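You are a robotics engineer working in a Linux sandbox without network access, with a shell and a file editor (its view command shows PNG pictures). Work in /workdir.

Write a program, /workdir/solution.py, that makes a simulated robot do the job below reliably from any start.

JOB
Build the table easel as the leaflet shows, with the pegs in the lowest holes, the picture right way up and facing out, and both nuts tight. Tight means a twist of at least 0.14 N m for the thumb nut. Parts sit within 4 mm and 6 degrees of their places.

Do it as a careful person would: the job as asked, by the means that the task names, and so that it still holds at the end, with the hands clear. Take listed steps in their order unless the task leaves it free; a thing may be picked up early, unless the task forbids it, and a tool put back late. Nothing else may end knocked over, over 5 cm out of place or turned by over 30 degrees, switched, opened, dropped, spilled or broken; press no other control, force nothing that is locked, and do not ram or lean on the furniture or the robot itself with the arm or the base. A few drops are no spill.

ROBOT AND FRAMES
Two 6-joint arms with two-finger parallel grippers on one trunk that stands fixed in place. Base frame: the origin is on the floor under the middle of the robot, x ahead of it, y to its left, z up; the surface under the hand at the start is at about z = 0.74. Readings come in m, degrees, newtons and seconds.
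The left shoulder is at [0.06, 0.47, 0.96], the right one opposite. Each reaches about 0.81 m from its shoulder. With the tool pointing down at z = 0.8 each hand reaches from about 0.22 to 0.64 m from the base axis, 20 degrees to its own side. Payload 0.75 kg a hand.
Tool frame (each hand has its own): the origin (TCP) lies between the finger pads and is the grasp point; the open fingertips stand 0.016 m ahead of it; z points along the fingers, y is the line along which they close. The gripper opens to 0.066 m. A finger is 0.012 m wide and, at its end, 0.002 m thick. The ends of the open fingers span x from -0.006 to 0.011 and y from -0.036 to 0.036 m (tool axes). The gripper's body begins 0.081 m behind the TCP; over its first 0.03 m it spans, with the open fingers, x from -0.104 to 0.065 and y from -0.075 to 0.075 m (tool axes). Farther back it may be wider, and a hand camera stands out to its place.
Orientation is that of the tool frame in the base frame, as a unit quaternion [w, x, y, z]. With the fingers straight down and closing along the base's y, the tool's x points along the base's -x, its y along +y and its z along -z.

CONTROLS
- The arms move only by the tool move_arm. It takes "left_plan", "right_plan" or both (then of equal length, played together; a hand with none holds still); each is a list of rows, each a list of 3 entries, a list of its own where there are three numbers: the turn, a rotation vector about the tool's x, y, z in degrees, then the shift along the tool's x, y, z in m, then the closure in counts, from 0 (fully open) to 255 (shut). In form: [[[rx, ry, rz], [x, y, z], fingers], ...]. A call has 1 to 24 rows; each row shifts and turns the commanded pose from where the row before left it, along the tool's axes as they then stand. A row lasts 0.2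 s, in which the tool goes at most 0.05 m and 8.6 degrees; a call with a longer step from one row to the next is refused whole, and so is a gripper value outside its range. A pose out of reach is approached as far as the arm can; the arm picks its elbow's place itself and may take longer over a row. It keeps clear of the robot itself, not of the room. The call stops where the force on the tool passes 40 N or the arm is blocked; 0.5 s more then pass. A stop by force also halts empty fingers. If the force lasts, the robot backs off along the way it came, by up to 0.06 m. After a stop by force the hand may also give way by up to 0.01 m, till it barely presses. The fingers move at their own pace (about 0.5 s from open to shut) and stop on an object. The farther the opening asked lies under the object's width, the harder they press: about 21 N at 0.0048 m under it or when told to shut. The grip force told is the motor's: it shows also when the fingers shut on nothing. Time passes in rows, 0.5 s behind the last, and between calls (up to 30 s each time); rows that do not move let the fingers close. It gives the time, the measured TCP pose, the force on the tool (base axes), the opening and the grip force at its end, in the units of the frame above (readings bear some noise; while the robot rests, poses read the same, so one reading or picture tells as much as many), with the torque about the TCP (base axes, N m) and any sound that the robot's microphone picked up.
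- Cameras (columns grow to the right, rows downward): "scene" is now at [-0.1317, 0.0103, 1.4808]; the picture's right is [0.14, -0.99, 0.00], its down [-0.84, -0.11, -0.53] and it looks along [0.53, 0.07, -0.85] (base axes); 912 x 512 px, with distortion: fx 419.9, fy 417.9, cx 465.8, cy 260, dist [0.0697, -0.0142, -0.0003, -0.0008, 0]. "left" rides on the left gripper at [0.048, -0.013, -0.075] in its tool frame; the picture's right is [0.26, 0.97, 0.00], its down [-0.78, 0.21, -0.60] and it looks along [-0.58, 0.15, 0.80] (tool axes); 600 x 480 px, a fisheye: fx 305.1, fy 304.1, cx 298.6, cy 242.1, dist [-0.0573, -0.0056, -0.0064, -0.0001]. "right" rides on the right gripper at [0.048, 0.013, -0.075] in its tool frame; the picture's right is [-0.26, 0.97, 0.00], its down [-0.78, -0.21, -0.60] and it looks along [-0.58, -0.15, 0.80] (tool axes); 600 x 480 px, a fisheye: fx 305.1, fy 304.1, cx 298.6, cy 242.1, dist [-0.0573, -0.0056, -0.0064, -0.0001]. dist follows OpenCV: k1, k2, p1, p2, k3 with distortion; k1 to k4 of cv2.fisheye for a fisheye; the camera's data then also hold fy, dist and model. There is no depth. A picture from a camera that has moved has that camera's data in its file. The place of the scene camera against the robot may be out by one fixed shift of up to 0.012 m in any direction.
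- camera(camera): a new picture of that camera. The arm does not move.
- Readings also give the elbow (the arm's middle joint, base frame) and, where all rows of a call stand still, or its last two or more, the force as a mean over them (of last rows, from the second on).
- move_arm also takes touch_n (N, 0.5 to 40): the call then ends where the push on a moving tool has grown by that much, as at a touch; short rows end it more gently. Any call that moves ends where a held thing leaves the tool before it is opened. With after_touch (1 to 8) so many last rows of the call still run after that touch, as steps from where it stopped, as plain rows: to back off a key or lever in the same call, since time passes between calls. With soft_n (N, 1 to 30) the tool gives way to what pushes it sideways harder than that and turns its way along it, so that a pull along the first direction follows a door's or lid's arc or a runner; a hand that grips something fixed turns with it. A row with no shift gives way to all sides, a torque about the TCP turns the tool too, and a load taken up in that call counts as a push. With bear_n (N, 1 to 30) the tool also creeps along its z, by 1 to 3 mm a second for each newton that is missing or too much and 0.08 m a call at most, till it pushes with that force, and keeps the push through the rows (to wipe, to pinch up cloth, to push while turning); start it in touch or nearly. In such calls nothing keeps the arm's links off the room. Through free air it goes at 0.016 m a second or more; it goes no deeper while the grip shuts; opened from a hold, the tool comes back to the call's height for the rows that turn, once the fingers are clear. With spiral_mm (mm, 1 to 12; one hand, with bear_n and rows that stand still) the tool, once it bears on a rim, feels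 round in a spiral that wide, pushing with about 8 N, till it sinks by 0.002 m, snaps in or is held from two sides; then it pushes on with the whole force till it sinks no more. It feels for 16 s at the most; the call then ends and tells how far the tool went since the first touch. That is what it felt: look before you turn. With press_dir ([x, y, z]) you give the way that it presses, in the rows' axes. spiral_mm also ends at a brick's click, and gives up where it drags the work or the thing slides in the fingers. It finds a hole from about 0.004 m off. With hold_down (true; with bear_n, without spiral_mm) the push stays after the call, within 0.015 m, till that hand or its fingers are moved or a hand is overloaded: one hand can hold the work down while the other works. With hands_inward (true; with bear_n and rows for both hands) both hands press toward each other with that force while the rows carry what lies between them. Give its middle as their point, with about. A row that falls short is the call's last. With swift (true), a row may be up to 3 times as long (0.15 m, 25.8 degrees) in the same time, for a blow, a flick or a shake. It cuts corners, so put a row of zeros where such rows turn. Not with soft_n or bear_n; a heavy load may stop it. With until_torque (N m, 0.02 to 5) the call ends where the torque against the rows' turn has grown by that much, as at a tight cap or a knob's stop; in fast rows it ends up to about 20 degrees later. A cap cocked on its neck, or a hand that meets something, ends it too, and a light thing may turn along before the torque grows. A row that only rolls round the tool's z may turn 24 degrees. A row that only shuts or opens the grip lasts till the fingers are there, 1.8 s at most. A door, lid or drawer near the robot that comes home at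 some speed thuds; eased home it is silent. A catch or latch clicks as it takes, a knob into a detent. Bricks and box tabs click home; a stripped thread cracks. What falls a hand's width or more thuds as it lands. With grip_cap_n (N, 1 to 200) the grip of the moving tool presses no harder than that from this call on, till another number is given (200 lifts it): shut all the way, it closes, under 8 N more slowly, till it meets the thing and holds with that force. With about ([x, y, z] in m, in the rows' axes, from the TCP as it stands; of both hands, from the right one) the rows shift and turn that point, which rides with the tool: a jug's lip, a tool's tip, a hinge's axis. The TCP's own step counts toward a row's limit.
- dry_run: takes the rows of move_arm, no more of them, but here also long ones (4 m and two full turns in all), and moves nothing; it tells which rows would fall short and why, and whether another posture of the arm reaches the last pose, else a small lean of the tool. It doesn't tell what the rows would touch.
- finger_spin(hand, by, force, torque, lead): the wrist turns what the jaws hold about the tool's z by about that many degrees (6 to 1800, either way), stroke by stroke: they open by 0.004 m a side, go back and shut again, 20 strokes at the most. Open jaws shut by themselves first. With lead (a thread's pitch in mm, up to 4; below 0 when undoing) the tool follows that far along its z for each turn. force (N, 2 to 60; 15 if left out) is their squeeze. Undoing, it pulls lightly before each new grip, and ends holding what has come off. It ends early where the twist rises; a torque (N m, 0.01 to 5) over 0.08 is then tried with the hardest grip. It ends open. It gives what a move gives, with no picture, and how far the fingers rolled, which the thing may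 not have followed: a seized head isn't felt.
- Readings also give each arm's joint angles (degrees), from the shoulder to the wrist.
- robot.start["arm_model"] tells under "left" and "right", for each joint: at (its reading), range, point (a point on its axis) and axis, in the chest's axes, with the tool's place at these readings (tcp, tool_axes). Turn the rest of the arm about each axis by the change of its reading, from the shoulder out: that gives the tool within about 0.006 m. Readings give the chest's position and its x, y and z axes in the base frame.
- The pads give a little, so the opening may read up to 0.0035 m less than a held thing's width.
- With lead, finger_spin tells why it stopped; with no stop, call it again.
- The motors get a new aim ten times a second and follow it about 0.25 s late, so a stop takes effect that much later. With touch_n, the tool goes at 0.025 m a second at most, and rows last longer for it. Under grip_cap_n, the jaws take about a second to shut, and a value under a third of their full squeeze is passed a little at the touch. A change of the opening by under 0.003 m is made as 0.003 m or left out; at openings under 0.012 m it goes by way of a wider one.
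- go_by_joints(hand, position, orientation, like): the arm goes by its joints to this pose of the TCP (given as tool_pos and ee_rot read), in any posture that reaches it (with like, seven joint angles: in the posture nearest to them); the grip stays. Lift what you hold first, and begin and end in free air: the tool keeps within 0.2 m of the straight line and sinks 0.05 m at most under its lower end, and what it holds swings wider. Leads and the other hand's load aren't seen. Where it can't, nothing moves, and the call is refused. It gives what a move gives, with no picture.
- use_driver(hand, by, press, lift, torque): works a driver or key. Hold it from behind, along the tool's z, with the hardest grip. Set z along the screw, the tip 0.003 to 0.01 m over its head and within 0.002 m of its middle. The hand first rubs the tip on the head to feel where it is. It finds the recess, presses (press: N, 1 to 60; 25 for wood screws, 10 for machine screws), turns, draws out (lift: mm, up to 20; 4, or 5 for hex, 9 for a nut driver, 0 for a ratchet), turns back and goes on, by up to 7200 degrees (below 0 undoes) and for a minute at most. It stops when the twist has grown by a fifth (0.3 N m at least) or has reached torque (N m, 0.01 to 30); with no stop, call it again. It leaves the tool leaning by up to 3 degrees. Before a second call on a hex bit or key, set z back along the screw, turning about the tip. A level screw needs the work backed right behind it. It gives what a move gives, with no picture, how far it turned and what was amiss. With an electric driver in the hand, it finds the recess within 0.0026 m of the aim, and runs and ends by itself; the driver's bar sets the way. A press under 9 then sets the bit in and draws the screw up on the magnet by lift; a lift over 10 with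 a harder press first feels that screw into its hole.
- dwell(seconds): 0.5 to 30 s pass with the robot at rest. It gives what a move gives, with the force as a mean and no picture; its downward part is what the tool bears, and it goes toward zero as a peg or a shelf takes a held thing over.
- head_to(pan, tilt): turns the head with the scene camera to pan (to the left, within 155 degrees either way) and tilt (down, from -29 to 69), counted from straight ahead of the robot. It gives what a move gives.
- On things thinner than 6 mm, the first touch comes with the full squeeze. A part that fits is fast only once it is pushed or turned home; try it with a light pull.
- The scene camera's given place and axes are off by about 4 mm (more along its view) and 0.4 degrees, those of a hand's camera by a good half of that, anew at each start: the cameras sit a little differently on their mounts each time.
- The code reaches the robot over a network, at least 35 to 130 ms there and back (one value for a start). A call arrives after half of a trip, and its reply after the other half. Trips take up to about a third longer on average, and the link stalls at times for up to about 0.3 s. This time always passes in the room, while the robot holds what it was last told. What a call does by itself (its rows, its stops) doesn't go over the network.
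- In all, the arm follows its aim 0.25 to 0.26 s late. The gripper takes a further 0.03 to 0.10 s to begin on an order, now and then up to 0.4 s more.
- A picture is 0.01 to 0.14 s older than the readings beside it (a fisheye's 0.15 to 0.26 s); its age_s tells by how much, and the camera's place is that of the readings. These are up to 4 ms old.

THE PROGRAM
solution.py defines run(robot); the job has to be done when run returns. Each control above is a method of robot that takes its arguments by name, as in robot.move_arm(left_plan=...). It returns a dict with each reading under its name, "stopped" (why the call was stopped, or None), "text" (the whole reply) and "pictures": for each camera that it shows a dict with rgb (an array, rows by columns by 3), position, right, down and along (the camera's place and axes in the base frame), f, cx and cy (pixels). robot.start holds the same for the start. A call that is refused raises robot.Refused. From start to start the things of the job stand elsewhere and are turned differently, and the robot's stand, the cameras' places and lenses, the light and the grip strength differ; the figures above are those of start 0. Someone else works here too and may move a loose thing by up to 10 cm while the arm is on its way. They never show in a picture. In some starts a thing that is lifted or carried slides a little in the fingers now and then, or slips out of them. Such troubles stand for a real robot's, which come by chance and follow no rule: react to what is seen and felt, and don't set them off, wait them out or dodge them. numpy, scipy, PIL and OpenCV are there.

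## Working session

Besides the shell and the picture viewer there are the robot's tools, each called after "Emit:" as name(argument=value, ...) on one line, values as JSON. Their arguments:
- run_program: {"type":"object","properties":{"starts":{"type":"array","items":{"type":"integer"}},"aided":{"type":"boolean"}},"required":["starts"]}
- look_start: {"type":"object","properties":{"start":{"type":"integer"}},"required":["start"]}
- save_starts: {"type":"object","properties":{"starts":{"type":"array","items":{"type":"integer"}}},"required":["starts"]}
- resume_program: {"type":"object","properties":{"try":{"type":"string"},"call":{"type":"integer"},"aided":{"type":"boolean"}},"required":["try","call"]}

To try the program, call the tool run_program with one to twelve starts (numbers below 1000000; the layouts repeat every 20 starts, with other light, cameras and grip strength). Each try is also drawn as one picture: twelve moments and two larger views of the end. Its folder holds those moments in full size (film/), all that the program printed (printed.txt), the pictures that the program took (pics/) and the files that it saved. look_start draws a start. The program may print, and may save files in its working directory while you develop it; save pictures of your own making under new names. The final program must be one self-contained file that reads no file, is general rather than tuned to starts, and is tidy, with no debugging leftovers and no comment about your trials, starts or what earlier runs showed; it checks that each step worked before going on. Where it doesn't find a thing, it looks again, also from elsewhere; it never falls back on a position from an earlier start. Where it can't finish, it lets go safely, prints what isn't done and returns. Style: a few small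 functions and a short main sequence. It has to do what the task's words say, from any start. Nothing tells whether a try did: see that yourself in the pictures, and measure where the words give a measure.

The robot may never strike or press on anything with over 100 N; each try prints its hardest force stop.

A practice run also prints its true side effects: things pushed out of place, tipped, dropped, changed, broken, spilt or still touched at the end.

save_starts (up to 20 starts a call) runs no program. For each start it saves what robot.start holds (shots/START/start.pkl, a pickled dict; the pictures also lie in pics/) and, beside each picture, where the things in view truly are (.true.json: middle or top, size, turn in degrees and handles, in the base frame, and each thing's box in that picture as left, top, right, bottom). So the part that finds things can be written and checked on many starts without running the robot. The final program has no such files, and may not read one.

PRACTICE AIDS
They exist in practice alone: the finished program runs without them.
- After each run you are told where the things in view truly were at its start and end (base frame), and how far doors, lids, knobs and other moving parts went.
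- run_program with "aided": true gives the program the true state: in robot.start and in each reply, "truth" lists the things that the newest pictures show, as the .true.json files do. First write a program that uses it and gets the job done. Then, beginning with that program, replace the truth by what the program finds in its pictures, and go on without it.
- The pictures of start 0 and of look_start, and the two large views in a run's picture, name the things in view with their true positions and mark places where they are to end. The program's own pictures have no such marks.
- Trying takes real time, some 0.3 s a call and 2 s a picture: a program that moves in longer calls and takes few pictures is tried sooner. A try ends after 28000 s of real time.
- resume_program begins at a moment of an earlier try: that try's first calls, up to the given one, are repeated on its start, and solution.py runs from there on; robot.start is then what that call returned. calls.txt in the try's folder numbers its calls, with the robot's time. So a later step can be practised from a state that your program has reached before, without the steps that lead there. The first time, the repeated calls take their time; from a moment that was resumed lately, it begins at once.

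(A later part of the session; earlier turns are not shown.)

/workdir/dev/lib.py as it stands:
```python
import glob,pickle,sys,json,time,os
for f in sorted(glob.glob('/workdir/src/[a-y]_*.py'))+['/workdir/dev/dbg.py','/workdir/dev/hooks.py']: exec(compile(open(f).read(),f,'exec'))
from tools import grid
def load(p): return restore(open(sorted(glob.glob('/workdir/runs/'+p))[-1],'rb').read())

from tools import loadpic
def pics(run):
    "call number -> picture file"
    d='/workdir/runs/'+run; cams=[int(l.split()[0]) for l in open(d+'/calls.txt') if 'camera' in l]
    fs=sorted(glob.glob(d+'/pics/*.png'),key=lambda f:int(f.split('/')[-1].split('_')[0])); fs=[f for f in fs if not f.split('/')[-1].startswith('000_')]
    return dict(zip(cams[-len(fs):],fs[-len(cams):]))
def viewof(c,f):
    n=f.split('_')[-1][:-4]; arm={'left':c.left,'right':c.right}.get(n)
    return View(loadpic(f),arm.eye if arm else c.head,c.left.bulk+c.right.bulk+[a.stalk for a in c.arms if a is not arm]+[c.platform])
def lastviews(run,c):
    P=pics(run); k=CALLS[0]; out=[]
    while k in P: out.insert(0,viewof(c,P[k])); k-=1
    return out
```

View /workdir/runs/030_start4/film.png

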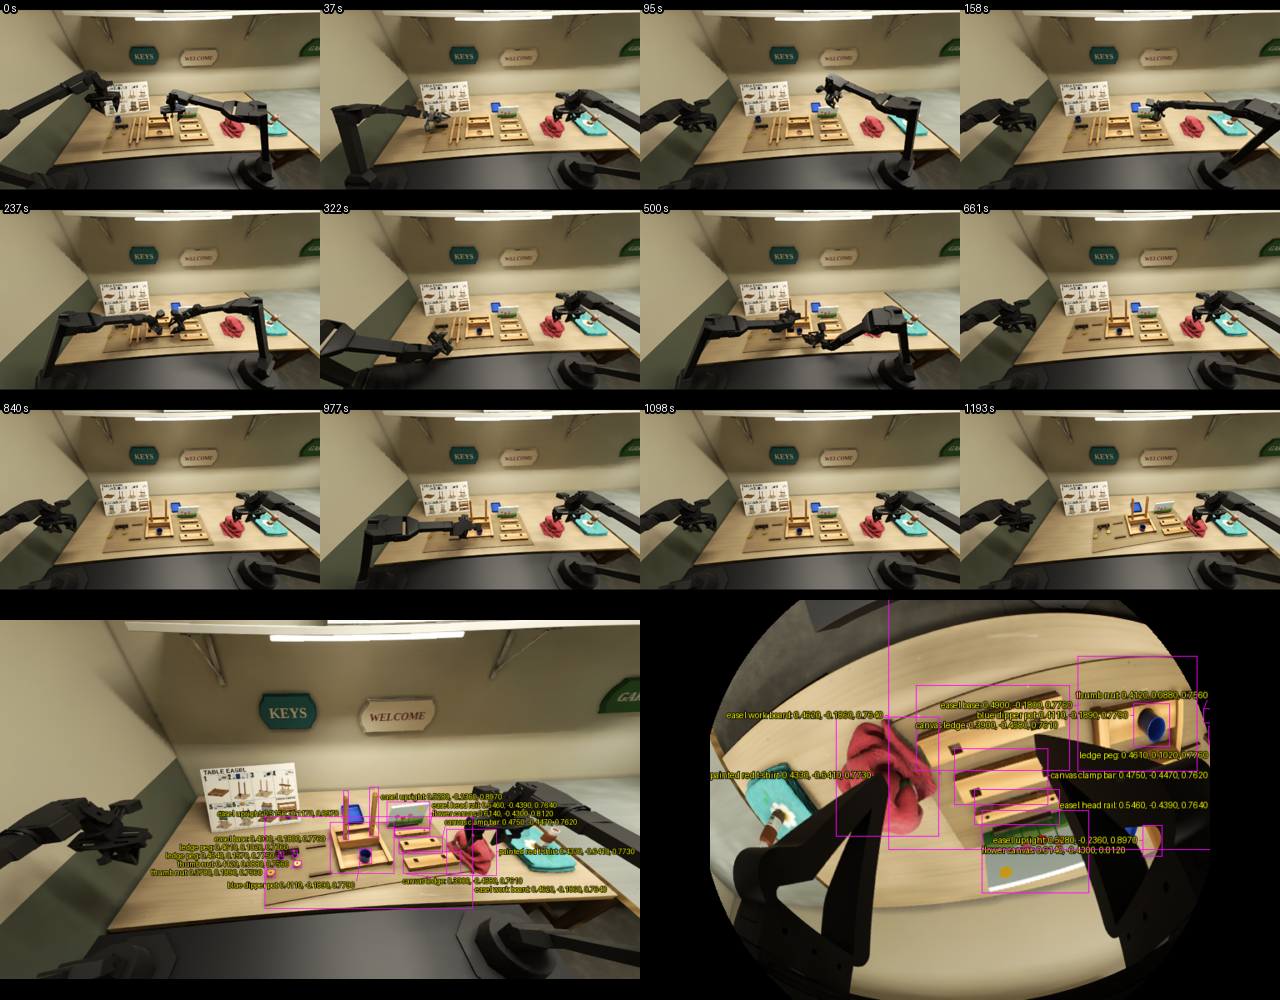

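```bash
cd /workdir/runs; tail -32 030_start4/log.txt | head -22| cut -c1-190; cd ../dev; python lz.py 030_start4 peg0 60 306 324
```

```text
[523 1063s] locate peg0 0.66 [ 58.68 163.56   5.64  64.31  69.22 -59.08]
[527 1073s] look ['l'] 
[527 1073s] locate peg0 0.66 [ 59.41 169.81   5.14 -65.8   65.97  62.24]
[532 1086s] look ['l'] 
[532 1086s] locate peg0 0.66 [143.68 103.58   8.27  41.42  99.14 -46.73]
[532 1086s] TROUBLE it is not to be found
[543 1108s] look ['l'] 
[547 1115s] look ['l'] 
[547 1115s] locate peg0 0.66 [-66.06 175.73  22.56  60.1   65.52 -80.68]
[551 1124s] look ['l'] 
[551 1124s] locate peg0 0.66 [ 57.95 217.43   5.94 -54.12  77.98  69.39]
[556 1139s] look ['l'] 
[556 1139s] locate peg0 0.67 [-81.06 163.52   5.31  56.76  63.84 -68.76]
[556 1139s] plan peg0 37.70846532694752 [('left', array([ 4., -0., 11.]), array([ 1., -0., -0.])), ('right', array([0., 0., 7.]), array([ 0.,  0., -1.]))]
[561 1151s] look ['l'] peg0 0.50
[566 1156s] look ['l'] peg0 0.80
[578 1175s] look ['l'] peg0 0.60
[579 1177s] !! stopped in row 6 (left hand): the arm was blocked; the commanded pose is now the measured one ['stopped in row 6 (left hand): the arm was blocked; the commanded pose is now th
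[579 1177s] TROUBLE the left arm fell short: stopped in row 6 (left hand): the arm was blocked; the commanded pose is now the measured one
[579 1177s] GAVE UP a peg could not be put in
[586 1193s]   end pot [ 0.61  0.29  0.18  1.19 -1.21  0.44]
[586 1193s]   end up0 [ 0.06 -0.18 -0.08  0.03  0.7   0.73]
```

View /workdir/v/a.png

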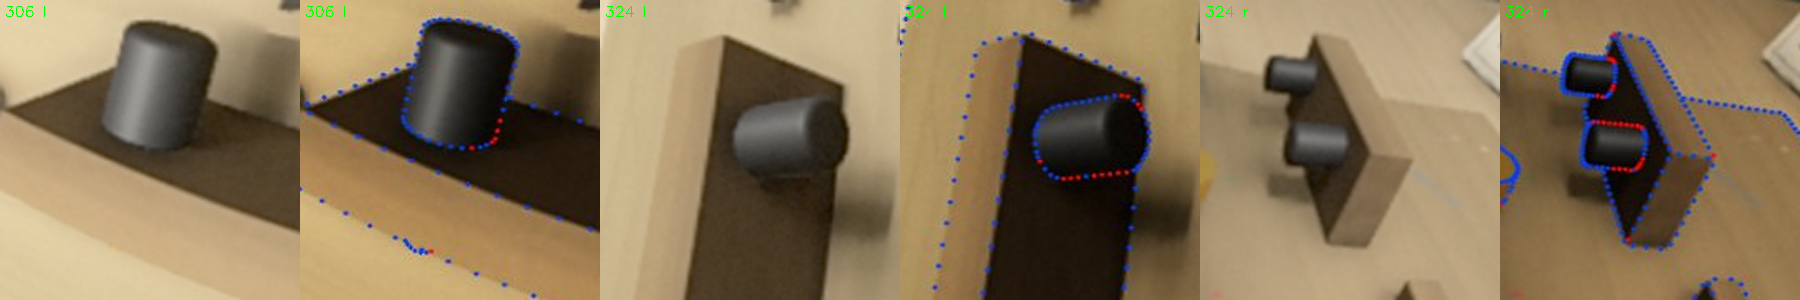

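```bash
cd /workdir/dev; cat z2.py; for s in 9 10 12 16 18 19; do python z2.py 030_start$s 2>&1 | cut -c1-900; done
```

```text
import pickle,sys,numpy as np,re
def creep(run):
    T=pickle.load(open('/workdir/runs/%s/truth.pkl'%run,'rb')); marks=[(int(m[1]),m[2]) for m in re.finditer(r'\[(\d+) \d+s\] (?:===== )(\w+)',open('/workdir/runs/%s/log.txt'%run).read())]
    known={}; out={0:[],1:[]}
    for call,t,cam,tr in T:
        th=tr['things'] if isinstance(tr,dict) else tr
        ups=sorted([x for x in th if x['name']=='easel upright' and x['centre'][2]>0.88],key=lambda x:x['centre'][1])
        if len(ups)<2: continue
        a,b=(np.array(u['centre'][:2]) for u in ups); y=(b-a)/np.linalg.norm(b-a); x=np.array([y[1],-y[0]])
        for p in th:
            if p['name']=='ledge peg' and p['centre'][2]>0.81:
                c=np.array(p['centre'][:2]); k=int(np.linalg.norm(c-b)<np.linalg.norm(c-a))
                d=c-(a,b)[k]
                if abs(d@y)<0.006: out[k].append((call,t,-(d@x)*1000-15))
    print(run)
    for k in (0,1):
        o=np.array(out[k]); s=''
        if not len(o): continue
        for (c0,n),(c1,_) in zip(marks,marks[1:]+[(99999,'')]):
            m=o[(o[:,0]>=c0)&(o[:,0]<c1)]
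            if len(m) and n not in('pot','up0','up1','peg0'):
                s+=' %s:'%n+','.join('%.0f'%np.median(x[:,2]) for x in np.array_split(m,min(len(m),6 if 'nut' in n else 2)))
        print('  ',k,s)
for s in (0,1,2,5,7,13,14,17): creep('026_start%d'%s)
026_start0
   0  peg1:1,2 ledge:2,2 canvas:1,1 clamp:1,1 rail:1,1 nut0:1,1,4,4,5,6 nut1:6,7,9,11,12,14
   1  peg1:29,4 ledge:1,1 canvas:-0,0 clamp:0,0 rail:0,0 nut0:0,0,1,1,1,1 nut1:1,1,2,2,1,1
026_start1
   0  peg1:1,1 ledge:1,1 canvas:1,1 clamp:2,2 rail:1,1 nut0:1,1,1,1,1,1 nut1:8,9,10,10,10,9
   1  peg1:30,2 ledge:1,1 canvas:1,1 clamp:1,1 rail:1,0 nut0:0,1,1,1,1,1 nut1:1,1,1,1,1,1
026_start2
   0  peg1:1,1 ledge:1,1 canvas:1,1 clamp:1,1 rail:-0,-0 nut0:0,0,0,0,0,0 nut1:2,2,1,1,1,1
   1  peg1:31,3 ledge:1,1 canvas:1,1 clamp:1,1 rail:1,1 nut0:1,1,1,1,1,1 nut1:1,2,2,1,1,1
026_start5
   0  peg1:0,1 ledge:1,1 canvas:1,1 clamp:1,1 rail:1,1 nut0:1,1,2,3,4,5 nut1:6,6,8,10,15,20
   1  peg1:25,9 ledge:1,1 canvas:1,1 clamp:0,0 rail:0,1 nut0:1,1,1,1,1,1 nut1:1,1,1,1,1,1
026_start7
   0  peg1:1,1 ledge:1,1 canvas:0,1 clamp:1,1 rail:1,2 nut0:2,2,2,3,4,6 nut1:6,7,8,10,12,15
   1  peg1:25,3 ledge:1,1 canvas:0,2 clamp:2,1 rail:-0,1 nut0:1,1,1,2,2,2 nut1:2,2,2,2,2,1
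026_start13
   0  peg1:2,2 ledge:1,1 canvas:1,1 clamp:1,1 rail:1,1 nut0:1,1,1,1,1,1 nut1:2,2,2,2,2,1
   1  peg1:29,4 ledge:2,1 canvas:1,1 clamp:1,1 rail:1,1 nut0:1,1,1,1,1,1 nut1:2,2,2,2,2,1
026_start14
   0  peg1:1,1 ledge:1,1 canvas:1,1 clamp:1,1 rail:1,1 nut0:2,2,2,3,4,5 nut1:6,6,7,9,11,11
   1  peg1:30,1 ledge:1,1 canvas:1,1 clamp:1,1 rail:1,1 nut0:1,1,2,2,2,2 nut1:1,1,1,1,1,1
026_start17
   0  peg1:2,1 ledge:2,2 canvas:1,1 clamp:1,0 rail:1,1 nut1:2,3,5,7,8,7
   1  peg1:25,2 ledge:1,1 canvas:1,1 clamp:1,1 rail:1 nut0:1,1,1,1,2,1 nut1:2,2,1,2,1,1
026_start0
   0  peg1:1,2 ledge:2,2 canvas:1,1 clamp:1,1 rail:1,1 nut0:1,1,4,4,5,6 nut1:6,7,9,11,12,14
   1  peg1:29,4 ledge:1,1 canvas:-0,0 clamp:0,0 rail:0,0 nut0:0,0,1,1,1,1 nut1:1,1,2,2,1,1
026_start1
   0  peg1:1,1 ledge:1,1 canvas:1,1 clamp:2,2 rail:1,1 nut0:1,1,1,1,1,1 nut1:8,9,10,10,10,9
   1  peg1:30,2 ledge:1,1 canvas:1,1 clamp:1,1 rail:1,0 nut0:0,1,1,1,1,1 nut1:1,1,1,1,1,1
026_start2
   0  peg1:1,1 ledge:1,1 canvas:1,1 clamp:1,1 rail:-0,-0 nut0:0,0,0,0,0,0 nut1:2,2,1,1,1,1
   1  peg1:31,3 ledge:1,1 canvas:1,1 clamp:1,1 rail:1,1 nut0:1,1,1,1,1,1 nut1:1,2,2,1,1,1
026_start5
   0  peg1:0,1 ledge:1,1 canvas:1,1 clamp:1,1 rail:1,1 nut0:1,1,2,3,4,5 nut1:6,6,8,10,15,20
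   1  peg1:25,9 ledge:1,1 canvas:1,1 clamp:0,0 rail:0,1 nut0:1,1,1,1,1,1 nut1:1,1,1,1,1,1
026_start7
   0  peg1:1,1 ledge:1,1 canvas:0,1 clamp:1,1 rail:1,2 nut0:2,2,2,3,4,6 nut1:6,7,8,10,12,15
   1  peg1:25,3 ledge:1,1 canvas:0,2 clamp:2,1 rail:-0,1 nut0:1,1,1,2,2,2 nut1:2,2,2,2,2,1
026_start13
   0  peg1:2,2 ledge:1,1 canvas:1,1 clamp:1,1 rail:1,1 nut0:1,1,1,1,1,1 nut1:2,2,2,2,2,1
   1  peg1:29,4 ledge:2,1 canvas:1,1 clamp:1,1 rail:1,1 nut0:1,1,1,1,1,1 nut1:2,2,2,2,2,1
026_start14
   0  peg1:1,1 ledge:1,1 canvas:1,1 clamp:1,1 rail:1,1 nut0:2,2,2,3,4,5 nut1:6,6,7,9,11,11
   1  peg1:30,1 ledge:1,1 canvas:1,1 clamp:1,1 rail:1,1 nut0:1,1,2,2,2,2 nut1:1,1,1,1,1,1
026_start17
   0  peg1:2,1 ledge:2,2 canvas:1,1 clamp:1,0 rail:1,1 nut1:2,3,5,7,8,7
   1  peg1:25,2 ledge:1,1 canvas:1,1 clamp:1,1 rail:1 nut0:1,1,1,1,2,1 nut1:2,2,1,2,1,1
026_start0
   0  peg1:1,2 ledge:2,2 canvas:1,1 clamp:1,1 rail:1,1 nut0:1,1,4,4,5,6 nut1:6,7,9,11,12,14
   1  peg1:29,4 ledge:1,1 canvas:-0,0 clamp:0,0 rail:0,0 nut0:0,0,1,1,1,1 nut1:1,1,2,2,1,1
026_start1
   0  peg1:1,1 ledge:1,1 canvas:1,1 clamp:2,2 rail:1,1 nut0:1,1,1,1,1,1 nut1:8,9,10,10,10,9
   1  peg1:30,2 ledge:1,1 canvas:1,1 clamp:1,1 rail:1,0 nut0:0,1,1,1,1,1 nut1:1,1,1,1,1,1
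026_start2
   0  peg1:1,1 ledge:1,1 canvas:1,1 clamp:1,1 rail:-0,-0 nut0:0,0,0,0,0,0 nut1:2,2,1,1,1,1
   1  peg1:31,3 ledge:1,1 canvas:1,1 clamp:1,1 rail:1,1 nut0:1,1,1,1,1,1 nut1:1,2,2,1,1,1
026_start5
   0  peg1:0,1 ledge:1,1 canvas:1,1 clamp:1,1 rail:1,1 nut0:1,1,2,3,4,5 nut1:6,6,8,10,15,20
   1  peg1:25,9 ledge:1,1 canvas:1,1 clamp:0,0 rail:0,1 nut0:1,1,1,1,1,1 nut1:1,1,1,1,1,1
026_start7
   0  peg1:1,1 ledge:1,1 canvas:0,1 clamp:1,1 rail:1,2 nut0:2,2,2,3,4,6 nut1:6,7,8,10,12,15
   1  peg1:25,3 ledge:1,1 canvas:0,2 clamp:2,1 rail:-0,1 nut0:1,1,1,2,2,2 nut1:2,2,2,2,2,1
026_start13
   0  peg1:2,2 ledge:1,1 canvas:1,1 clamp:1,1 rail:1,1 nut0:1,1,1,1,1,1 nut1:2,2,2,2,2,1
   1  peg1:29,4 ledge:2,1 canvas:1,1 clamp:1,1 rail:1,1 nut0:1,1,1,1,1,1 nut1:2,2,2,2,2,1
026_start14
   0  peg1:1,1 ledge:1,1 canvas:1,1 clamp:1,1 rail:1,1 nut0:2,2,2,3,4,5 nut1:6,6,7,9,11,11
   1  peg1:30,1 ledge:1,1 canvas:1,1 clamp:1,1 rail:1,1 nut0:1,1,2,2,2,2 nut1:1,1,1,1,1,1
026_start17
   0  peg1:2,1 ledge:2,2 canvas:1,1 clamp:1,0 rail:1,1 nut1:2,3,5,7,8,7
   1  peg1:25,2 ledge:1,1 canvas:1,1 clamp:1,1 rail:1 nut0:1,1,1,1,2,1 nut1:2,2,1,2,1,1
026_start0
   0  peg1:1,2 ledge:2,2 canvas:1,1 clamp:1,1 rail:1,1 nut0:1,1,4,4,5,6 nut1:6,7,9,11,12,14
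   1  peg1:29,4 ledge:1,1 canvas:-0,0 clamp:0,0 rail:0,0 nut0:0,0,1,1,1,1 nut1:1,1,2,2,1,1
026_start1
   0  peg1:1,1 ledge:1,1 canvas:1,1 clamp:2,2 rail:1,1 nut0:1,1,1,1,1,1 nut1:8,9,10,10,10,9
   1  peg1:30,2 ledge:1,1 canvas:1,1 clamp:1,1 rail:1,0 nut0:0,1,1,1,1,1 nut1:1,1,1,1,1,1
026_start2
   0  peg1:1,1 ledge:1,1 canvas:1,1 clamp:1,1 rail:-0,-0 nut0:0,0,0,0,0,0 nut1:2,2,1,1,1,1
   1  peg1:31,3 ledge:1,1 canvas:1,1 clamp:1,1 rail:1,1 nut0:1,1,1,1,1,1 nut1:1,2,2,1,1,1
026_start5
   0  peg1:0,1 ledge:1,1 canvas:1,1 clamp:1,1 rail:1,1 nut0:1,1,2,3,4,5 nut1:6,6,8,10,15,20
   1  peg1:25,9 ledge:1,1 canvas:1,1 clamp:0,0 rail:0,1 nut0:1,1,1,1,1,1 nut1:1,1,1,1,1,1
026_start7
   0  peg1:1,1 ledge:1,1 canvas:0,1 clamp:1,1 rail:1,2 nut0:2,2,2,3,4,6 nut1:6,7,8,10,12,15
   1  peg1:25,3 ledge:1,1 canvas:0,2 clamp:2,1 rail:-0,1 nut0:1,1,1,2,2,2 nut1:2,2,2,2,2,1
026_start13
   0  peg1:2,2 ledge:1,1 canvas:1,1 clamp:1,1 rail:1,1 nut0:1,1,1,1,1,1 nut1:2,2,2,2,2,1
   1  peg1:29,4 ledge:2,1 canvas:1,1 clamp:1,1 rail:1,1 nut0:1,1,1,1,1,1 nut1:2,2,2,2,2,1
026_start14
   0  peg1:1,1 ledge:1,1 canvas:1,1 clamp:1,1 rail:1,1 nut0:2,2,2,3,4,5 nut1:6,6,7,9,11,11
   1  peg1:30,1 ledge:1,1 canvas:1,1 clamp:1,1 rail:1,1 nut0:1,1,2,2,2,2 nut1:1,1,1,1,1,1
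026_start17
   0  peg1:2,1 ledge:2,2 canvas:1,1 clamp:1,0 rail:1,1 nut1:2,3,5,7,8,7
   1  peg1:25,2 ledge:1,1 canvas:1,1 clamp:1,1 rail:1 nut0:1,1,1,1,2,1 nut1:2,2,1,2,1,1
026_start0
   0  peg1:1,2 ledge:2,2 canvas:1,1 clamp:1,1 rail:1,1 nut0:1,1,4,4,5,6 nut1:6,7,9,11,12,14
   1  peg1:29,4 ledge:1,1 canvas:-0,0 clamp:0,0 rail:0,0 nut0:0,0,1,1,1,1 nut1:1,1,2,2,1,1
026_start1
   0  peg1:1,1 ledge:1,1 canvas:1,1 clamp:2,2 rail:1,1 nut0:1,1,1,1,1,1 nut1:8,9,10,10,10,9
   1  peg1:30,2 ledge:1,1 canvas:1,1 clamp:1,1 rail:1,0 nut0:0,1,1,1,1,1 nut1:1,1,1,1,1,1
026_start2
   0  peg1:1,1 ledge:1,1 canvas:1,1 clamp:1,1 rail:-0,-0 nut0:0,0,0,0,0,0 nut1:2,2,1,1,1,1
   1  peg1:31,3 ledge:1,1 canvas:1,1 clamp:1,1 rail:1,1 nut0:1,1,1,1,1,1 nut1:1,2,2,1,1,1
026_start5
   0  peg1:0,1 ledge:1,1 canvas:1,1 clamp:1,1 rail:1,1 nut0:1,1,2,3,4,5 nut1:6,6,8,10,15,20
   1  peg1:25,9 ledge:1,1 canvas:1,1 clamp:0,0 rail:0,1 nut0:1,1,1,1,1,1 nut1:1,1,1,1,1,1
026_start7
   0  peg1:1,1 ledge:1,1 canvas:0,1 clamp:1,1 rail:1,2 nut0:2,2,2,3,4,6 nut1:6,7,8,10,12,15
   1  peg1:25,3 ledge:1,1 canvas:0,2 clamp:2,1 rail:-0,1 nut0:1,1,1,2,2,2 nut1:2,2,2,2,2,1
026_start13
   0  peg1:2,2 ledge:1,1 canvas:1,1 clamp:1,1 rail:1,1 nut0:1,1,1,1,1,1 nut1:2,2,2,2,2,1
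   1  peg1:29,4 ledge:2,1 canvas:1,1 clamp:1,1 rail:1,1 nut0:1,1,1,1,1,1 nut1:2,2,2,2,2,1
026_start14
   0  peg1:1,1 ledge:1,1 canvas:1,1 clamp:1,1 rail:1,1 nut0:2,2,2,3,4,5 nut1:6,6,7,9,11,11
   1  peg1:30,1 ledge:1,1 canvas:1,1 clamp:1,1 rail:1,1 nut0:1,1,2,2,2,2 nut1:1,1,1,1,1,1
026_start17
   0  peg1:2,1 ledge:2,2 canvas:1,1 clamp:1,0 rail:1,1 nut1:2,3,5,7,8,7
   1  peg1:25,2 ledge:1,1 canvas:1,1 clamp:1,1 rail:1 nut0:1,1,1,1,2,1 nut1:2,2,1,2,1,1
026_start0
   0  peg1:1,2 ledge:2,2 canvas:1,1 clamp:1,1 rail:1,1 nut0:1,1,4,4,5,6 nut1:6,7,9,11,12,14
   1  peg1:29,4 ledge:1,1 canvas:-0,0 clamp:0,0 rail:0,0 nut0:0,0,1,1,1,1 nut1:1,1,2,2,1,1
026_start1
   0  peg1:1,1 ledge:1,1 canvas:1,1 clamp:2,2 rail:1,1 nut0:1,1,1,1,1,1 nut1:8,9,10,10,10,9
   1  peg1:30,2 ledge:1,1 canvas:1,1 clamp:1,1 rail:1,0 nut0:0,1,1,1,1,1 nut1:1,1,1,1,1,1
026_start2
   0  peg1:1,1 ledge:1,1 canvas:1,1 clamp:1,1 rail:-0,-0 nut0:0,0,0,0,0,0 nut1:2,2,1,1,1,1
   1  peg1:31,3 ledge:1,1 canvas:1,1 clamp:1,1 rail:1,1 nut0:1,1,1,1,1,1 nut1:1,2,2,1,1,1
026_start5
   0  peg1:0,1 ledge:1,1 canvas:1,1 clamp:1,1 rail:1,1 nut0:1,1,2,3,4,5 nut1:6,6,8,10,15,20
   1  peg1:25,9 ledge:1,1 canvas:1,1 clamp:0,0 rail:0,1 nut0:1,1,1,1,1,1 nut1:1,1,1,1,1,1
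026_start7
   0  peg1:1,1 ledge:1,1 canvas:0,1 clamp:1,1 rail:1,2 nut0:2,2,2,3,4,6 nut1:6,7,8,10,12,15
   1  peg1:25,3 ledge:1,1 canvas:0,2 clamp:2,1 rail:-0,1 nut0:1,1,1,2,2,2 nut1:2,2,2,2,2,1
026_start13
   0  peg1:2,2 ledge:1,1 canvas:1,1 clamp:1,1 rail:1,1 nut0:1,1,1,1,1,1 nut1:2,2,2,2,2,1
   1  peg1:29,4 ledge:2,1 canvas:1,1 clamp:1,1 rail:1,1 nut0:1,1,1,1,1,1 nut1:2,2,2,2,2,1
026_start14
   0  peg1:1,1 ledge:1,1 canvas:1,1 clamp:1,1 rail:1,1 nut0:2,2,2,3,4,5 nut1:6,6,7,9,11,11
   1  peg1:30,1 ledge:1,1 canvas:1,1 clamp:1,1 rail:1,1 nut0:1,1,2,2,2,2 nut1:1,1,1,1,1,1
026_start17
   0  peg1:2,1 ledge:2,2 canvas:1,1 clamp:1,0 rail:1,1 nut1:2,3,5,7,8,7
   1  peg1:25,2 ledge:1,1 canvas:1,1 clamp:1,1 rail:1 nut0:1,1,1,1,2,1 nut1:2,2,1,2,1,1
```

```bash
cd /workdir/runs; for s in 9 10 12 16 18 19; do echo "=== $s"; sed -n '/===== true/,$p' 030_start$s/log.txt | grep -v "look\|advance" | cut -c1-170| head -60; done
```

```text
=== 9
[1903 2708s] ===== true Mon Dec 28 13:22:53 2026
[1909 2718s] gauge peg0 40 [-0.64  0.01 10.39] 39
[1915 2731s] gauge peg1 40 [-0.91  0.69  1.12] 59
[1927 2759s] canvas [ 2.65  0.35 -2.88  2.38 -0.22 -0.16] meadow 1.647075604473061
[1927 2759s] shove peg0 3.2955933 right (array([ 0.12,  0.45, -0.88]), array([-0.84,  0.52,  0.15]))
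[1930 2773s] steady left 5.996069798114751
[1947 2808s]   pressed [-19.36  99.23  31.47] [0.9, -1.1, 10.9]
[1963 2840s]   reached -8 [-0.29 -1.67  6.93] [-4.7, -2.9, -0.9]
[1964 2840s]   reached -2 [-0.17 -0.91  1.92] [-6.4, -4.9, 0.9]
[1965 2841s]   reached 3 [-3.15 -1.31 -3.02] [-5.9, -3.6, 5.6]
[1966 2842s]   reached 9 [-4.7   0.61 -6.51] [-10.2, -6.6, -0.7]
[1975 2864s] gauge peg0 40 [ 6.34 -1.54 -4.86] 18
[1981 2879s] gauge peg1 40 [-0.65 -0.38  1.45] 56
[1992 2898s] canvas [ 2.51 -1.16 -2.86  3.35  0.11  0.28] meadow 1.4388778906016197
[2000 2921s]   end pot [-0.25 -0.2   0.35  1.22 -0.53 -0.85]
[2000 2921s]   end up0 [-0.42  0.32 -0.36  0.4   0.77  0.83]
[2000 2921s]   end up1 [-0.2   0.01 -0.06  0.04  0.75  0.11]
[2000 2921s]   end peg0 [ 4.41 -1.94 -4.73 -4.86  1.72 -0.13]
[2000 2921s]   end peg1 [-0.59 -0.43  1.47  4.36 -3.64  0.11]
[2000 2921s]   end ledge [ 0.24 -0.17 -3.72  2.87 -1.58 -0.02]
[2000 2921s]   end canvas [ 2.51 -1.16 -2.86  3.35  0.11  0.28]
[2000 2921s]   end clamp [ 0.7  -0.69 -2.41  3.09  0.36  0.09]
[2000 2921s]   end rail [ 1.05 -0.32  0.38  0.26  0.46  0.22]
[2000 2921s]   end nut0 [ 0.62  0.34  0.1  -0.78 -0.73 -0.72]
[2000 2921s]   end nut1 [-0.06 -1.16  0.73  0.42 -0.68 -1.37]
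[2001 2921s] done Mon Dec 28 13:27:37 2026
=== 10
[1424 2278s] ===== true Mon Dec 28 13:08:19 2026
[1430 2288s] gauge peg0 40 [-0.49 -0.06  5.77] 58
[1436 2304s] gauge peg1 40 [0.   0.03 1.21] 57
[1449 2333s] canvas [ 2.5   1.05 -0.54  0.67  0.12 -0.18] meadow 1.4710050813031619
[1449 2333s] shove peg0 4.8080444 right (array([-0.19,  0.1 , -0.98]), array([ 0.98,  0.03, -0.19]))
[1452 2352s] steady left 5.999099868055275
[1466 2386s]   pressed [-19.98  99.38  31.01] [4.0, -2.0, 13.9]
[1477 2406s]   reached -8 [1.95 1.28 7.62] [-1.9, -1.2, -0.2]
[1478 2406s]   reached -2 [0.78 4.74 6.88] [-6.3, -4.0, 0.7]
[1479 2407s]   reached 3 [-4.73  3.32  1.79] [-9.7, -7.6, 6.1]
[1480 2408s]   reached 9 [-9.18  1.75 -5.54] [-6.9, -9.7, 3.1]
[1491 2437s] gauge peg0 40 [ 0. -0.  4.] 49
[1496 2444s] gauge peg1 40 [-0.08 -0.11  1.24] 53
[1509 2478s] canvas [ 2.39  0.88  1.32 -0.07  0.17 -0.03] meadow 1.4735826092793798
[1509 2478s] shove peg0 4.7384768 right (array([-0.17,  0.13, -0.98]), array([ 0.99,  0.04, -0.17]))
[1512 2501s] steady left 5.9986071303770165
[1529 2549s]   pressed [-42.79 101.81  30.77] [1.3, -2.0, 15.2]
[1542 2572s]   reached -8 [ 0.22 -0.7   8.28] [-2.8, -4.1, 0.1]
[1543 2572s]   reached -2 [-0.79  1.47  3.57] [-4.2, -1.8, -0.4]
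[1544 2573s]   reached 3 [-4.29  3.74  2.3 ] [-8.6, -7.8, 5.3]
[1545 2574s]   reached 9 [-8.44  2.91 -3.15] [-7.9, -7.5, 3.0]
[1556 2601s] gauge peg0 40 [-0.19 -0.    0.96] 58
[1562 2615s] gauge peg1 40 [ 0.14 -0.02  1.01] 59
[1576 2652s] canvas [ 2.51  0.64  0.24  0.31 -0.45  0.51] meadow 1.4939355684062225
[1584 2673s]   end pot [-0.19  0.29  0.16  1.4  -0.18 -1.01]
[1584 2673s]   end up0 [-0.4  -0.14 -0.1  -0.34  0.72  0.14]
[1584 2673s]   end up1 [-0.03 -0.13 -0.46 -0.52  0.86  0.88]
[1584 2673s]   end peg0 [-0.33 -0.18  0.67  0.32 -2.47  0.01]
[1584 2673s]   end peg1 [-0.27  0.    1.3   0.54 -3.57  0.01]
[1584 2673s]   end ledge [ 0.16  0.22  0.04  0.5  -0.44  0.39]
[1584 2673s]   end canvas [ 2.51  0.64  0.24  0.31 -0.45  0.51]
[1584 2673s]   end clamp [ 0.57 -0.96  0.73  0.74  1.13  0.01]
[1584 2673s]   end rail [ 1.06 -1.47  0.53  0.23  0.73  0.55]
[1584 2673s]   end nut0 [ 0.48  0.2  -0.26  0.06 -0.34  0.41]
[1584 2673s]   end nut1 [ 0.52 -0.62  1.55  0.09  0.37 -0.11]
[1585 2673s] done Mon Dec 28 13:15:47 2026
=== 12
[1898 2703s] ===== true Mon Dec 28 13:16:50 2026
[1904 2713s] gauge peg0 40 [-0.81 -2.04  8.24] 56
[1909 2722s] gauge peg1 40 [-0.24  0.01  1.02] 58
[1922 2748s] canvas [ 2.77  0.89 -0.33  0.1   0.16 -0.11] meadow 1.4612059561354052
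[1922 2748s] shove peg0 4.7567873 right (array([-0.01,  0.1 , -0.99]), array([-1.  , -0.  ,  0.01]))
[1925 2764s] steady left 5.997522801670496
[1940 2790s]   pressed [-44.24 101.09  30.51] [6.5, -8.5, 10.7]
[1952 2809s]   reached -8 [-1.76  0.67  9.73] [-4.8, -3.2, -0.1]
[1953 2809s]   reached -2 [-1.88  4.19  8.52] [-6.5, -4.6, -0.8]
[1954 2811s]   reached 3 [-1.49  7.23  6.16] [-13.7, -10.2, 6.6]
[1955 2812s]   reached 9 [-2.71 11.29  2.35] [-15.1, -9.9, 6.6]
[1965 2833s] gauge peg0 40 [-0.45  0.    6.59] 57
[1971 2846s] gauge peg1 40 [-0.33  0.9   0.85] 57
[1984 2871s] canvas [ 1.52  0.94 -0.2   0.09  1.47  0.29] meadow 1.4107729376606941
[1984 2871s] shove peg0 4.5967407 left (array([-0.19, -0.29, -0.94]), array([ 0.98,  0.01, -0.2 ]))
[1987 2887s] steady right 5.9949328199130125
[2002 2920s]   pressed [-45.38 -99.68  31.21] [6.4, 1.9, 13.5]
[2015 2939s]   reached -8 [-2.53  2.    8.3 ] [-6.3, 9.3, 4.2]
[2016 2940s]   reached -2 [-4.8  -2.99  5.9 ] [-9.7, 9.8, 5.1]
[2017 2940s]   reached 3 [-4.91 -4.27  1.08] [-10.2, 9.4, 5.2]
[2018 2941s]   reached 9 [-9.1  -3.7  -6.14] [-11.3, 11.3, 4.2]
[2028 2960s] gauge peg0 40 [-0.64 -0.15  0.76] 59
[2035 2978s] gauge peg1 40 [-0.27  0.45  0.99] 60
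[2049 3010s] canvas [ 2.71  1.19 -1.51  0.17  0.2  -0.2 ] meadow 1.4420700126992667
[2057 3030s]   end pot [-0.01 -0.73  0.2  -0.87 -0.53 -0.75]
[2057 3030s]   end up0 [-0.2  -0.01 -0.23  0.06  0.88  0.63]
[2057 3030s]   end up1 [-0.29 -0.09 -0.03 -0.09  0.88 -0.31]
[2057 3030s]   end peg0 [-0.56 -0.13  0.74  5.76 -2.38  0.15]
[2057 3030s]   end peg1 [-0.43  0.63  1.02 -5.38 -2.73 -0.14]
[2057 3030s]   end ledge [ 0.72 -0.13 -0.17  0.12 -1.4  -0.13]
[2057 3030s]   end canvas [ 2.71  1.19 -1.51  0.17  0.2  -0.2 ]
[2057 3030s]   end clamp [ 0.78  0.12  0.37  0.16 -0.28  0.15]
[2057 3030s]   end rail [ 1.16  0.22 -0.17  0.2  -1.67  1.07]
[2057 3030s]   end nut0 [ 0.03  0.25  0.01  0.23 -0.33  0.69]
[2057 3030s]   end nut1 [-0.12 -0.15  0.57  0.23 -0.41 -0.31]
[2058 3030s] done Mon Dec 28 13:23:18 2026
=== 16
[1867 2760s] ===== true Mon Dec 28 13:21:47 2026
[1873 2772s] gauge peg0 40 [-0.  0.  4.] 32
[1878 2782s] gauge peg1 40 [-1.01  1.02  1.06] 59
[1890 2807s] canvas [ 1.82 -0.86 -2.17  2.38  0.13  0.08] meadow 1.254279053714002
[1890 2807s] shove peg0 2.3566284 right (array([ 0.14,  0.37, -0.92]), array([-0.85,  0.52,  0.08]))
[1892 2822s] steady left 5.996568157774192
[1907 2855s]   pressed [-43.82  99.21  31.16] [0.0, 0.7, 11.3]
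[1923 2883s]   reached -8 [-0.49  2.11  9.8 ] [-14.5, -3.2, 1.0]
[1924 2884s]   reached -2 [0.71 3.31 3.87] [-13.5, -3.1, 1.4]
[1925 2885s]   reached 3 [ 1.83  3.62 -1.71] [-14.8, -5.0, 10.3]
[1926 2886s]   reached 9 [  0.73  -8.18 -15.54] [-2.9, -4.9, -0.6]
[1938 2918s] gauge peg0 40 [0. 0. 4.] 39
[1944 2933s] gauge peg1 40 [-0.53  0.54  1.26] 60
[1956 2957s] canvas [ 2.39 -1.16 -4.82  2.44  0.08  0.47] meadow 1.3892934962975305
[1956 2957s] shove peg0 2.55365 right (array([ 0.14,  0.29, -0.95]), array([-0.89,  0.47,  0.01]))
[1959 2976s] steady left 5.996973016030083
[1973 3004s]   pressed [-44.87  99.39  31.15] [3.3, -1.2, 12.7]
[1989 3034s]   reached -8 [ 0.09 -2.07  7.74] [-6.1, -3.4, 1.2]
[1990 3035s]   reached -2 [-1.4  -4.23  0.73] [-6.2, -4.2, 5.3]
[1991 3036s]   reached 3 [-2.47 -2.23 -3.32] [-7.9, -5.8, 0.9]
[1992 3037s]   reached 9 [-3.97 -1.15 -8.69] [-6.5, -5.1, 5.1]
[2002 3057s] gauge peg0 40 [10.32 -0.62 10.98] 12
[2008 3072s] gauge peg1 40 [-0.63  0.14  1.17] 60
[2018 3089s] canvas [ 0.41 -1.9  -3.74  2.05  0.62 -1.49] meadow 1.7435424554861432
[2018 3089s] shove peg0 2.6958618 right (array([ 0.05,  0.02, -1.  ]), array([-0.99,  0.1 , -0.05]))
[2020 3102s] steady left 5.998439798767481
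[2036 3131s]   pressed [-20.    99.43  31.66] [-0.6, 0.7, 11.5]
[2051 3155s]   reached -8 [-0.88 -0.97  8.09] [-3.7, -3.3, -0.8]
[2052 3156s]   reached -2 [-0.72 -0.4   2.13] [-5.7, -6.3, 5.5]
[2053 3156s]   reached 3 [-1.5  -1.18 -3.4 ] [-4.7, -4.5, 0.2]
[2054 3157s]   reached 9 [-2.12 -2.02 -9.54] [-6.0, -6.7, 5.2]
[2063 3176s] gauge peg0 40 [-0.94 -0.11 26.34] 54
[2068 3186s] gauge peg1 40 [ 0.26 -0.04  1.31] 58
[2081 3216s] canvas [ 2.   -1.09 -3.83  2.97 -0.51 -0.23] meadow 1.6232839391161282
[2081 3216s] shove peg0 1.1577759 right (array([-0.16, -0.04, -0.99]), array([ 0.04,  1.  , -0.04]))
[2084 3231s] steady left 5.998709794143532
[2099 3258s]   pressed [-46.17  98.58  30.99] [4.3, -3.0, 12.7]
[2110 3278s]   reached -8 [ 0.33 -1.07  8.54] [-5.0, -5.0, 0.4]
[2111 3279s]   reached -2 [-3.57 -1.81  2.49] [-5.2, -6.7, 4.2]
[2112 3279s]   reached 3 [-2.36  0.26 -1.3 ] [-13.4, -11.5, 0.9]
[2113 3280s]   reached 9 [-5.28  2.27 -7.19] [-7.4, -6.4, 4.9]
[2122 3299s] gauge peg0 40 [ 0.13 -0.03 -0.82] 23
[2129 3319s] gauge peg1 40 [-0.51  0.03  1.27] 60
[2139 3334s] canvas [ 3.97  0.09 -2.59  2.92  0.2   0.57] meadow 1.5287192620402061
[2146 3353s]   end pot [-0.08 -0.34  0.09  1.23 -0.96 -0.22]
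[2146 3353s]   end up0 [-0.36  0.13 -0.21  0.04  0.76 -1.51]
[2146 3353s]   end up1 [ 0.01  0.21 -0.31 -0.13  0.78 -0.34]
[2146 3353s]   end peg0 [ 0.05 -0.04 -0.14 -0.01 -6.   -0.  ]
[2146 3353s]   end peg1 [-0.46  0.04  1.74  0.72 -2.66  0.02]
[2146 3353s]   end ledge [ 0.61  0.27 -3.75  3.28 -1.43  0.02]
[2146 3353s]   end canvas [ 3.97  0.09 -2.59  2.92  0.2   0.57]
[2146 3353s]   end clamp [ 1.03 -3.53 -1.53  2.33  0.44  0.72]
[2146 3353s]   end rail [-0.68 -1.61  0.25  0.22  0.52  0.7 ]
[2146 3353s]   end nut0 [ 0.46  0.27  1.09 -1.38 -1.09  0.3 ]
[2146 3353s]   end nut1 [-0.03  0.4   0.17 -0.08 -0.16  0.4 ]
[2147 3353s] done Mon Dec 28 13:35:12 2026
=== 18
[1663 2463s] ===== true Mon Dec 28 13:14:31 2026
[1669 2474s] gauge peg0 40 [-1.41 -0.06 14.07] 55
[1675 2486s] gauge peg1 40 [-0.27 -0.05  0.98] 57
[1687 2509s] canvas [ 2.97 -0.41 -1.42  0.91 -0.07  0.29] meadow 1.2611111582455297
[1687 2509s] shove peg0 4.0947022 right (array([ 0.08,  0.4 , -0.91]), array([-0.85,  0.5 ,  0.15]))
[1690 2525s] steady left 5.999210523188887
[1706 2554s]   pressed [-19.13  99.34  31.83] [3.4, -3.2, 11.7]
[1723 2583s]   reached -8 [-0.07  1.12 10.36] [-12.6, -9.2, 3.1]
[1724 2584s]   reached -2 [-0.66  2.09  4.79] [-12.8, -8.7, 1.8]
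[1725 2585s]   reached 3 [-5.08  2.5  -0.36] [-9.5, -6.9, 5.3]
[1726 2586s]   reached 9 [ -0.3   -1.56 -10.22] [-4.3, -5.4, 0.5]
[1737 2612s] gauge peg0 40 [  1.28  -0.03 -16.94] 49
[1742 2623s] gauge peg1 40 [-0.01 -0.06  1.18] 61
[1754 2645s] canvas [ 2.98 -0.18 -1.17  0.73 -0.33  0.39] meadow 1.1721440167711856
[1762 2666s]   end pot [ 0.58  0.25  0.26  0.76 -0.32  0.57]
[1762 2666s]   end up0 [-0.26  0.29 -0.33  0.01  0.84 -0.06]
[1762 2666s]   end up1 [-0.2  -0.15 -0.4  -0.05  0.9  -0.58]
[1762 2666s]   end peg0 [  1.49  -0.03 -17.3   -1.26  -4.06  -0.03]
[1762 2666s]   end peg1 [-0.08  0.33  0.75  0.02 -3.42  0.  ]
[1762 2666s]   end ledge [ 0.34  0.08 -0.36  0.48 -0.71  0.05]
[1762 2666s]   end canvas [ 2.98 -0.18 -1.17  0.73 -0.33  0.39]
[1762 2666s]   end clamp [-0.06 -0.32  0.23  0.43 -0.07 -0.11]
[1762 2666s]   end rail [-0.38 -0.73  0.36 -0.08 -0.19 -0.07]
[1762 2666s]   end nut0 [ 0.06  0.23  0.2  -0.1  -0.1   2.28]
[1762 2666s]   end nut1 [ 0.56 -0.34  0.19  0.08 -0.22  0.01]
[1763 2666s] done Mon Dec 28 13:18:39 2026
=== 19
[2144 3334s] ===== true Mon Dec 28 13:40:13 2026
[2150 3345s] gauge peg0 40 [-2.41 -0.98 15.8 ] 52
[2156 3360s] gauge peg1 40 [-0.3   0.07  1.17] 58
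[2169 3388s] canvas [ 1.76  0.89 -0.92  1.15  0.04  0.37] meadow 1.3806297433743198
[2169 3388s] shove peg0 -2.236084 right (array([-0.65,  0.17, -0.74]), array([-0.08, -0.99, -0.15]))
[2169 3388s] TROUBLE there is no room to push
[2183 3428s] gauge peg0 40 [ 2.48 -0.1  -2.4 ] 25
[2189 3444s] gauge peg1 40 [-0.38  0.03  1.22] 59
[2202 3473s] canvas [ 2.28  0.68 -0.17  1.1  -0.06 -0.12] meadow 1.4435151918673523
[2210 3496s]   end pot [-0.66  0.72  0.44 -0.04 -0.51  0.04]
[2210 3496s]   end up0 [-0.12 -0.26  0.39 -0.14  0.84 -0.57]
[2210 3496s]   end up1 [-0.12 -0.12  0.06 -0.24  0.76 -0.54]
[2210 3496s]   end peg0 [  1.9   -0.08  -2.38   0.14 -10.01   0.  ]
[2210 3496s]   end peg1 [-0.45  0.16  1.39  0.63 -3.73  0.02]
[2210 3496s]   end ledge [ 0.62  0.55 -1.83  1.32 -1.01 -0.14]
[2210 3496s]   end canvas [ 2.28  0.68 -0.17  1.1  -0.06 -0.12]
[2210 3496s]   end clamp [ 0.52  0.29 -0.7   1.18 -0.12 -0.09]
[2210 3496s]   end rail [ 0.65 -0.96  0.05  0.13  0.57  0.24]
[2210 3496s]   end nut0 [-0.38  0.7  -0.48  0.27  0.15 -0.18]
[2210 3496s]   end nut1 [-0.16  0.06  0.25  0.12 -0.39 -0.51]
[2211 3496s] done Mon Dec 28 13:42:35 2026
```

```bash
cd /workdir; wc -l src/*.py; ls dev; ls runs | tail -30
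```

```text
  101 src/a_geo.py
   96 src/b_shapes.py
  245 src/c_see.py
  243 src/d_move.py
   91 src/e_world.py
  138 src/f_find.py
  116 src/g_plan.py
  134 src/h_hand.py
  195 src/i_fit.py
  177 src/j_nut.py
  119 src/k_main.py
 1655 total
base.py
build.py
cal.pkl
cal.py
cal2.pkl
cal2.py
cal3.py
cal_0.5.pkl
cal_1.5.pkl
cal_1.pkl
cal_2.2.pkl
dbg.py
dry.py
e1.py
e2.py
e3.py
e4.py
e5.py
ed.py
f1.py
f2.py
f3.py
f4.py
f5.py
g1.py
g2.py
g3.py
hooks.py
k2.pkl
k2.py
k3.py
k4.py
kcal.py
kin.py
l1.py
l2.py
l3.py
lib.py
lk.py
lz.py
m1.py
m2.py
mv.py
p1.py
p2.py
p3.py
p4.py
pegset.py
re1.py
s1.py
s10.py
s11.py
s12.py
s13.py
s14.py
s2.py
s3.py
s4.py
s5.py
s6.py
s7.py
s8.py
s9.py
snap_130_trouble.pkl
snap_132_trouble.pkl
snap_159_trouble.pkl
snap_161_trouble.pkl
snap_189_trouble.pkl
snap_192_trouble.pkl
snap_215_trouble.pkl
snap_222_trouble.pkl
snap_241_trouble.pkl
snap_250_trouble.pkl
snap_267_trouble.pkl
snap_274_trouble.pkl
snap_293_trouble.pkl
snap_305_trouble.pkl
snap_88_trouble.pkl
snap_91_trouble.pkl
t1.py
t2.py
tools.py
tr.sh
vis0.py
x1.py
x2.py
x3.py
x4.py
x5.py
x6.py
x7.py
y1.py
y2.py
y3.py
y4.py
z1.py
z10.py
z11.py
z12.py
z13.py
z14.py
z15.py
z16.py
z2.py
z3.py
z4.py
z5.py
z6.py
z7.py
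z8.py
z9.py
025_start15
025_start17
025_start18
025_start2
025_start7
025_start8
025_start9
026_start0
026_start1
026_start13
026_start14
026_start15
026_start17
026_start2
026_start3
026_start5
026_start7
027_start0
028_start0
029_start0
030_start10
030_start11
030_start12
030_start16
030_start18
030_start19
030_start4
030_start6
030_start8
030_start9
```

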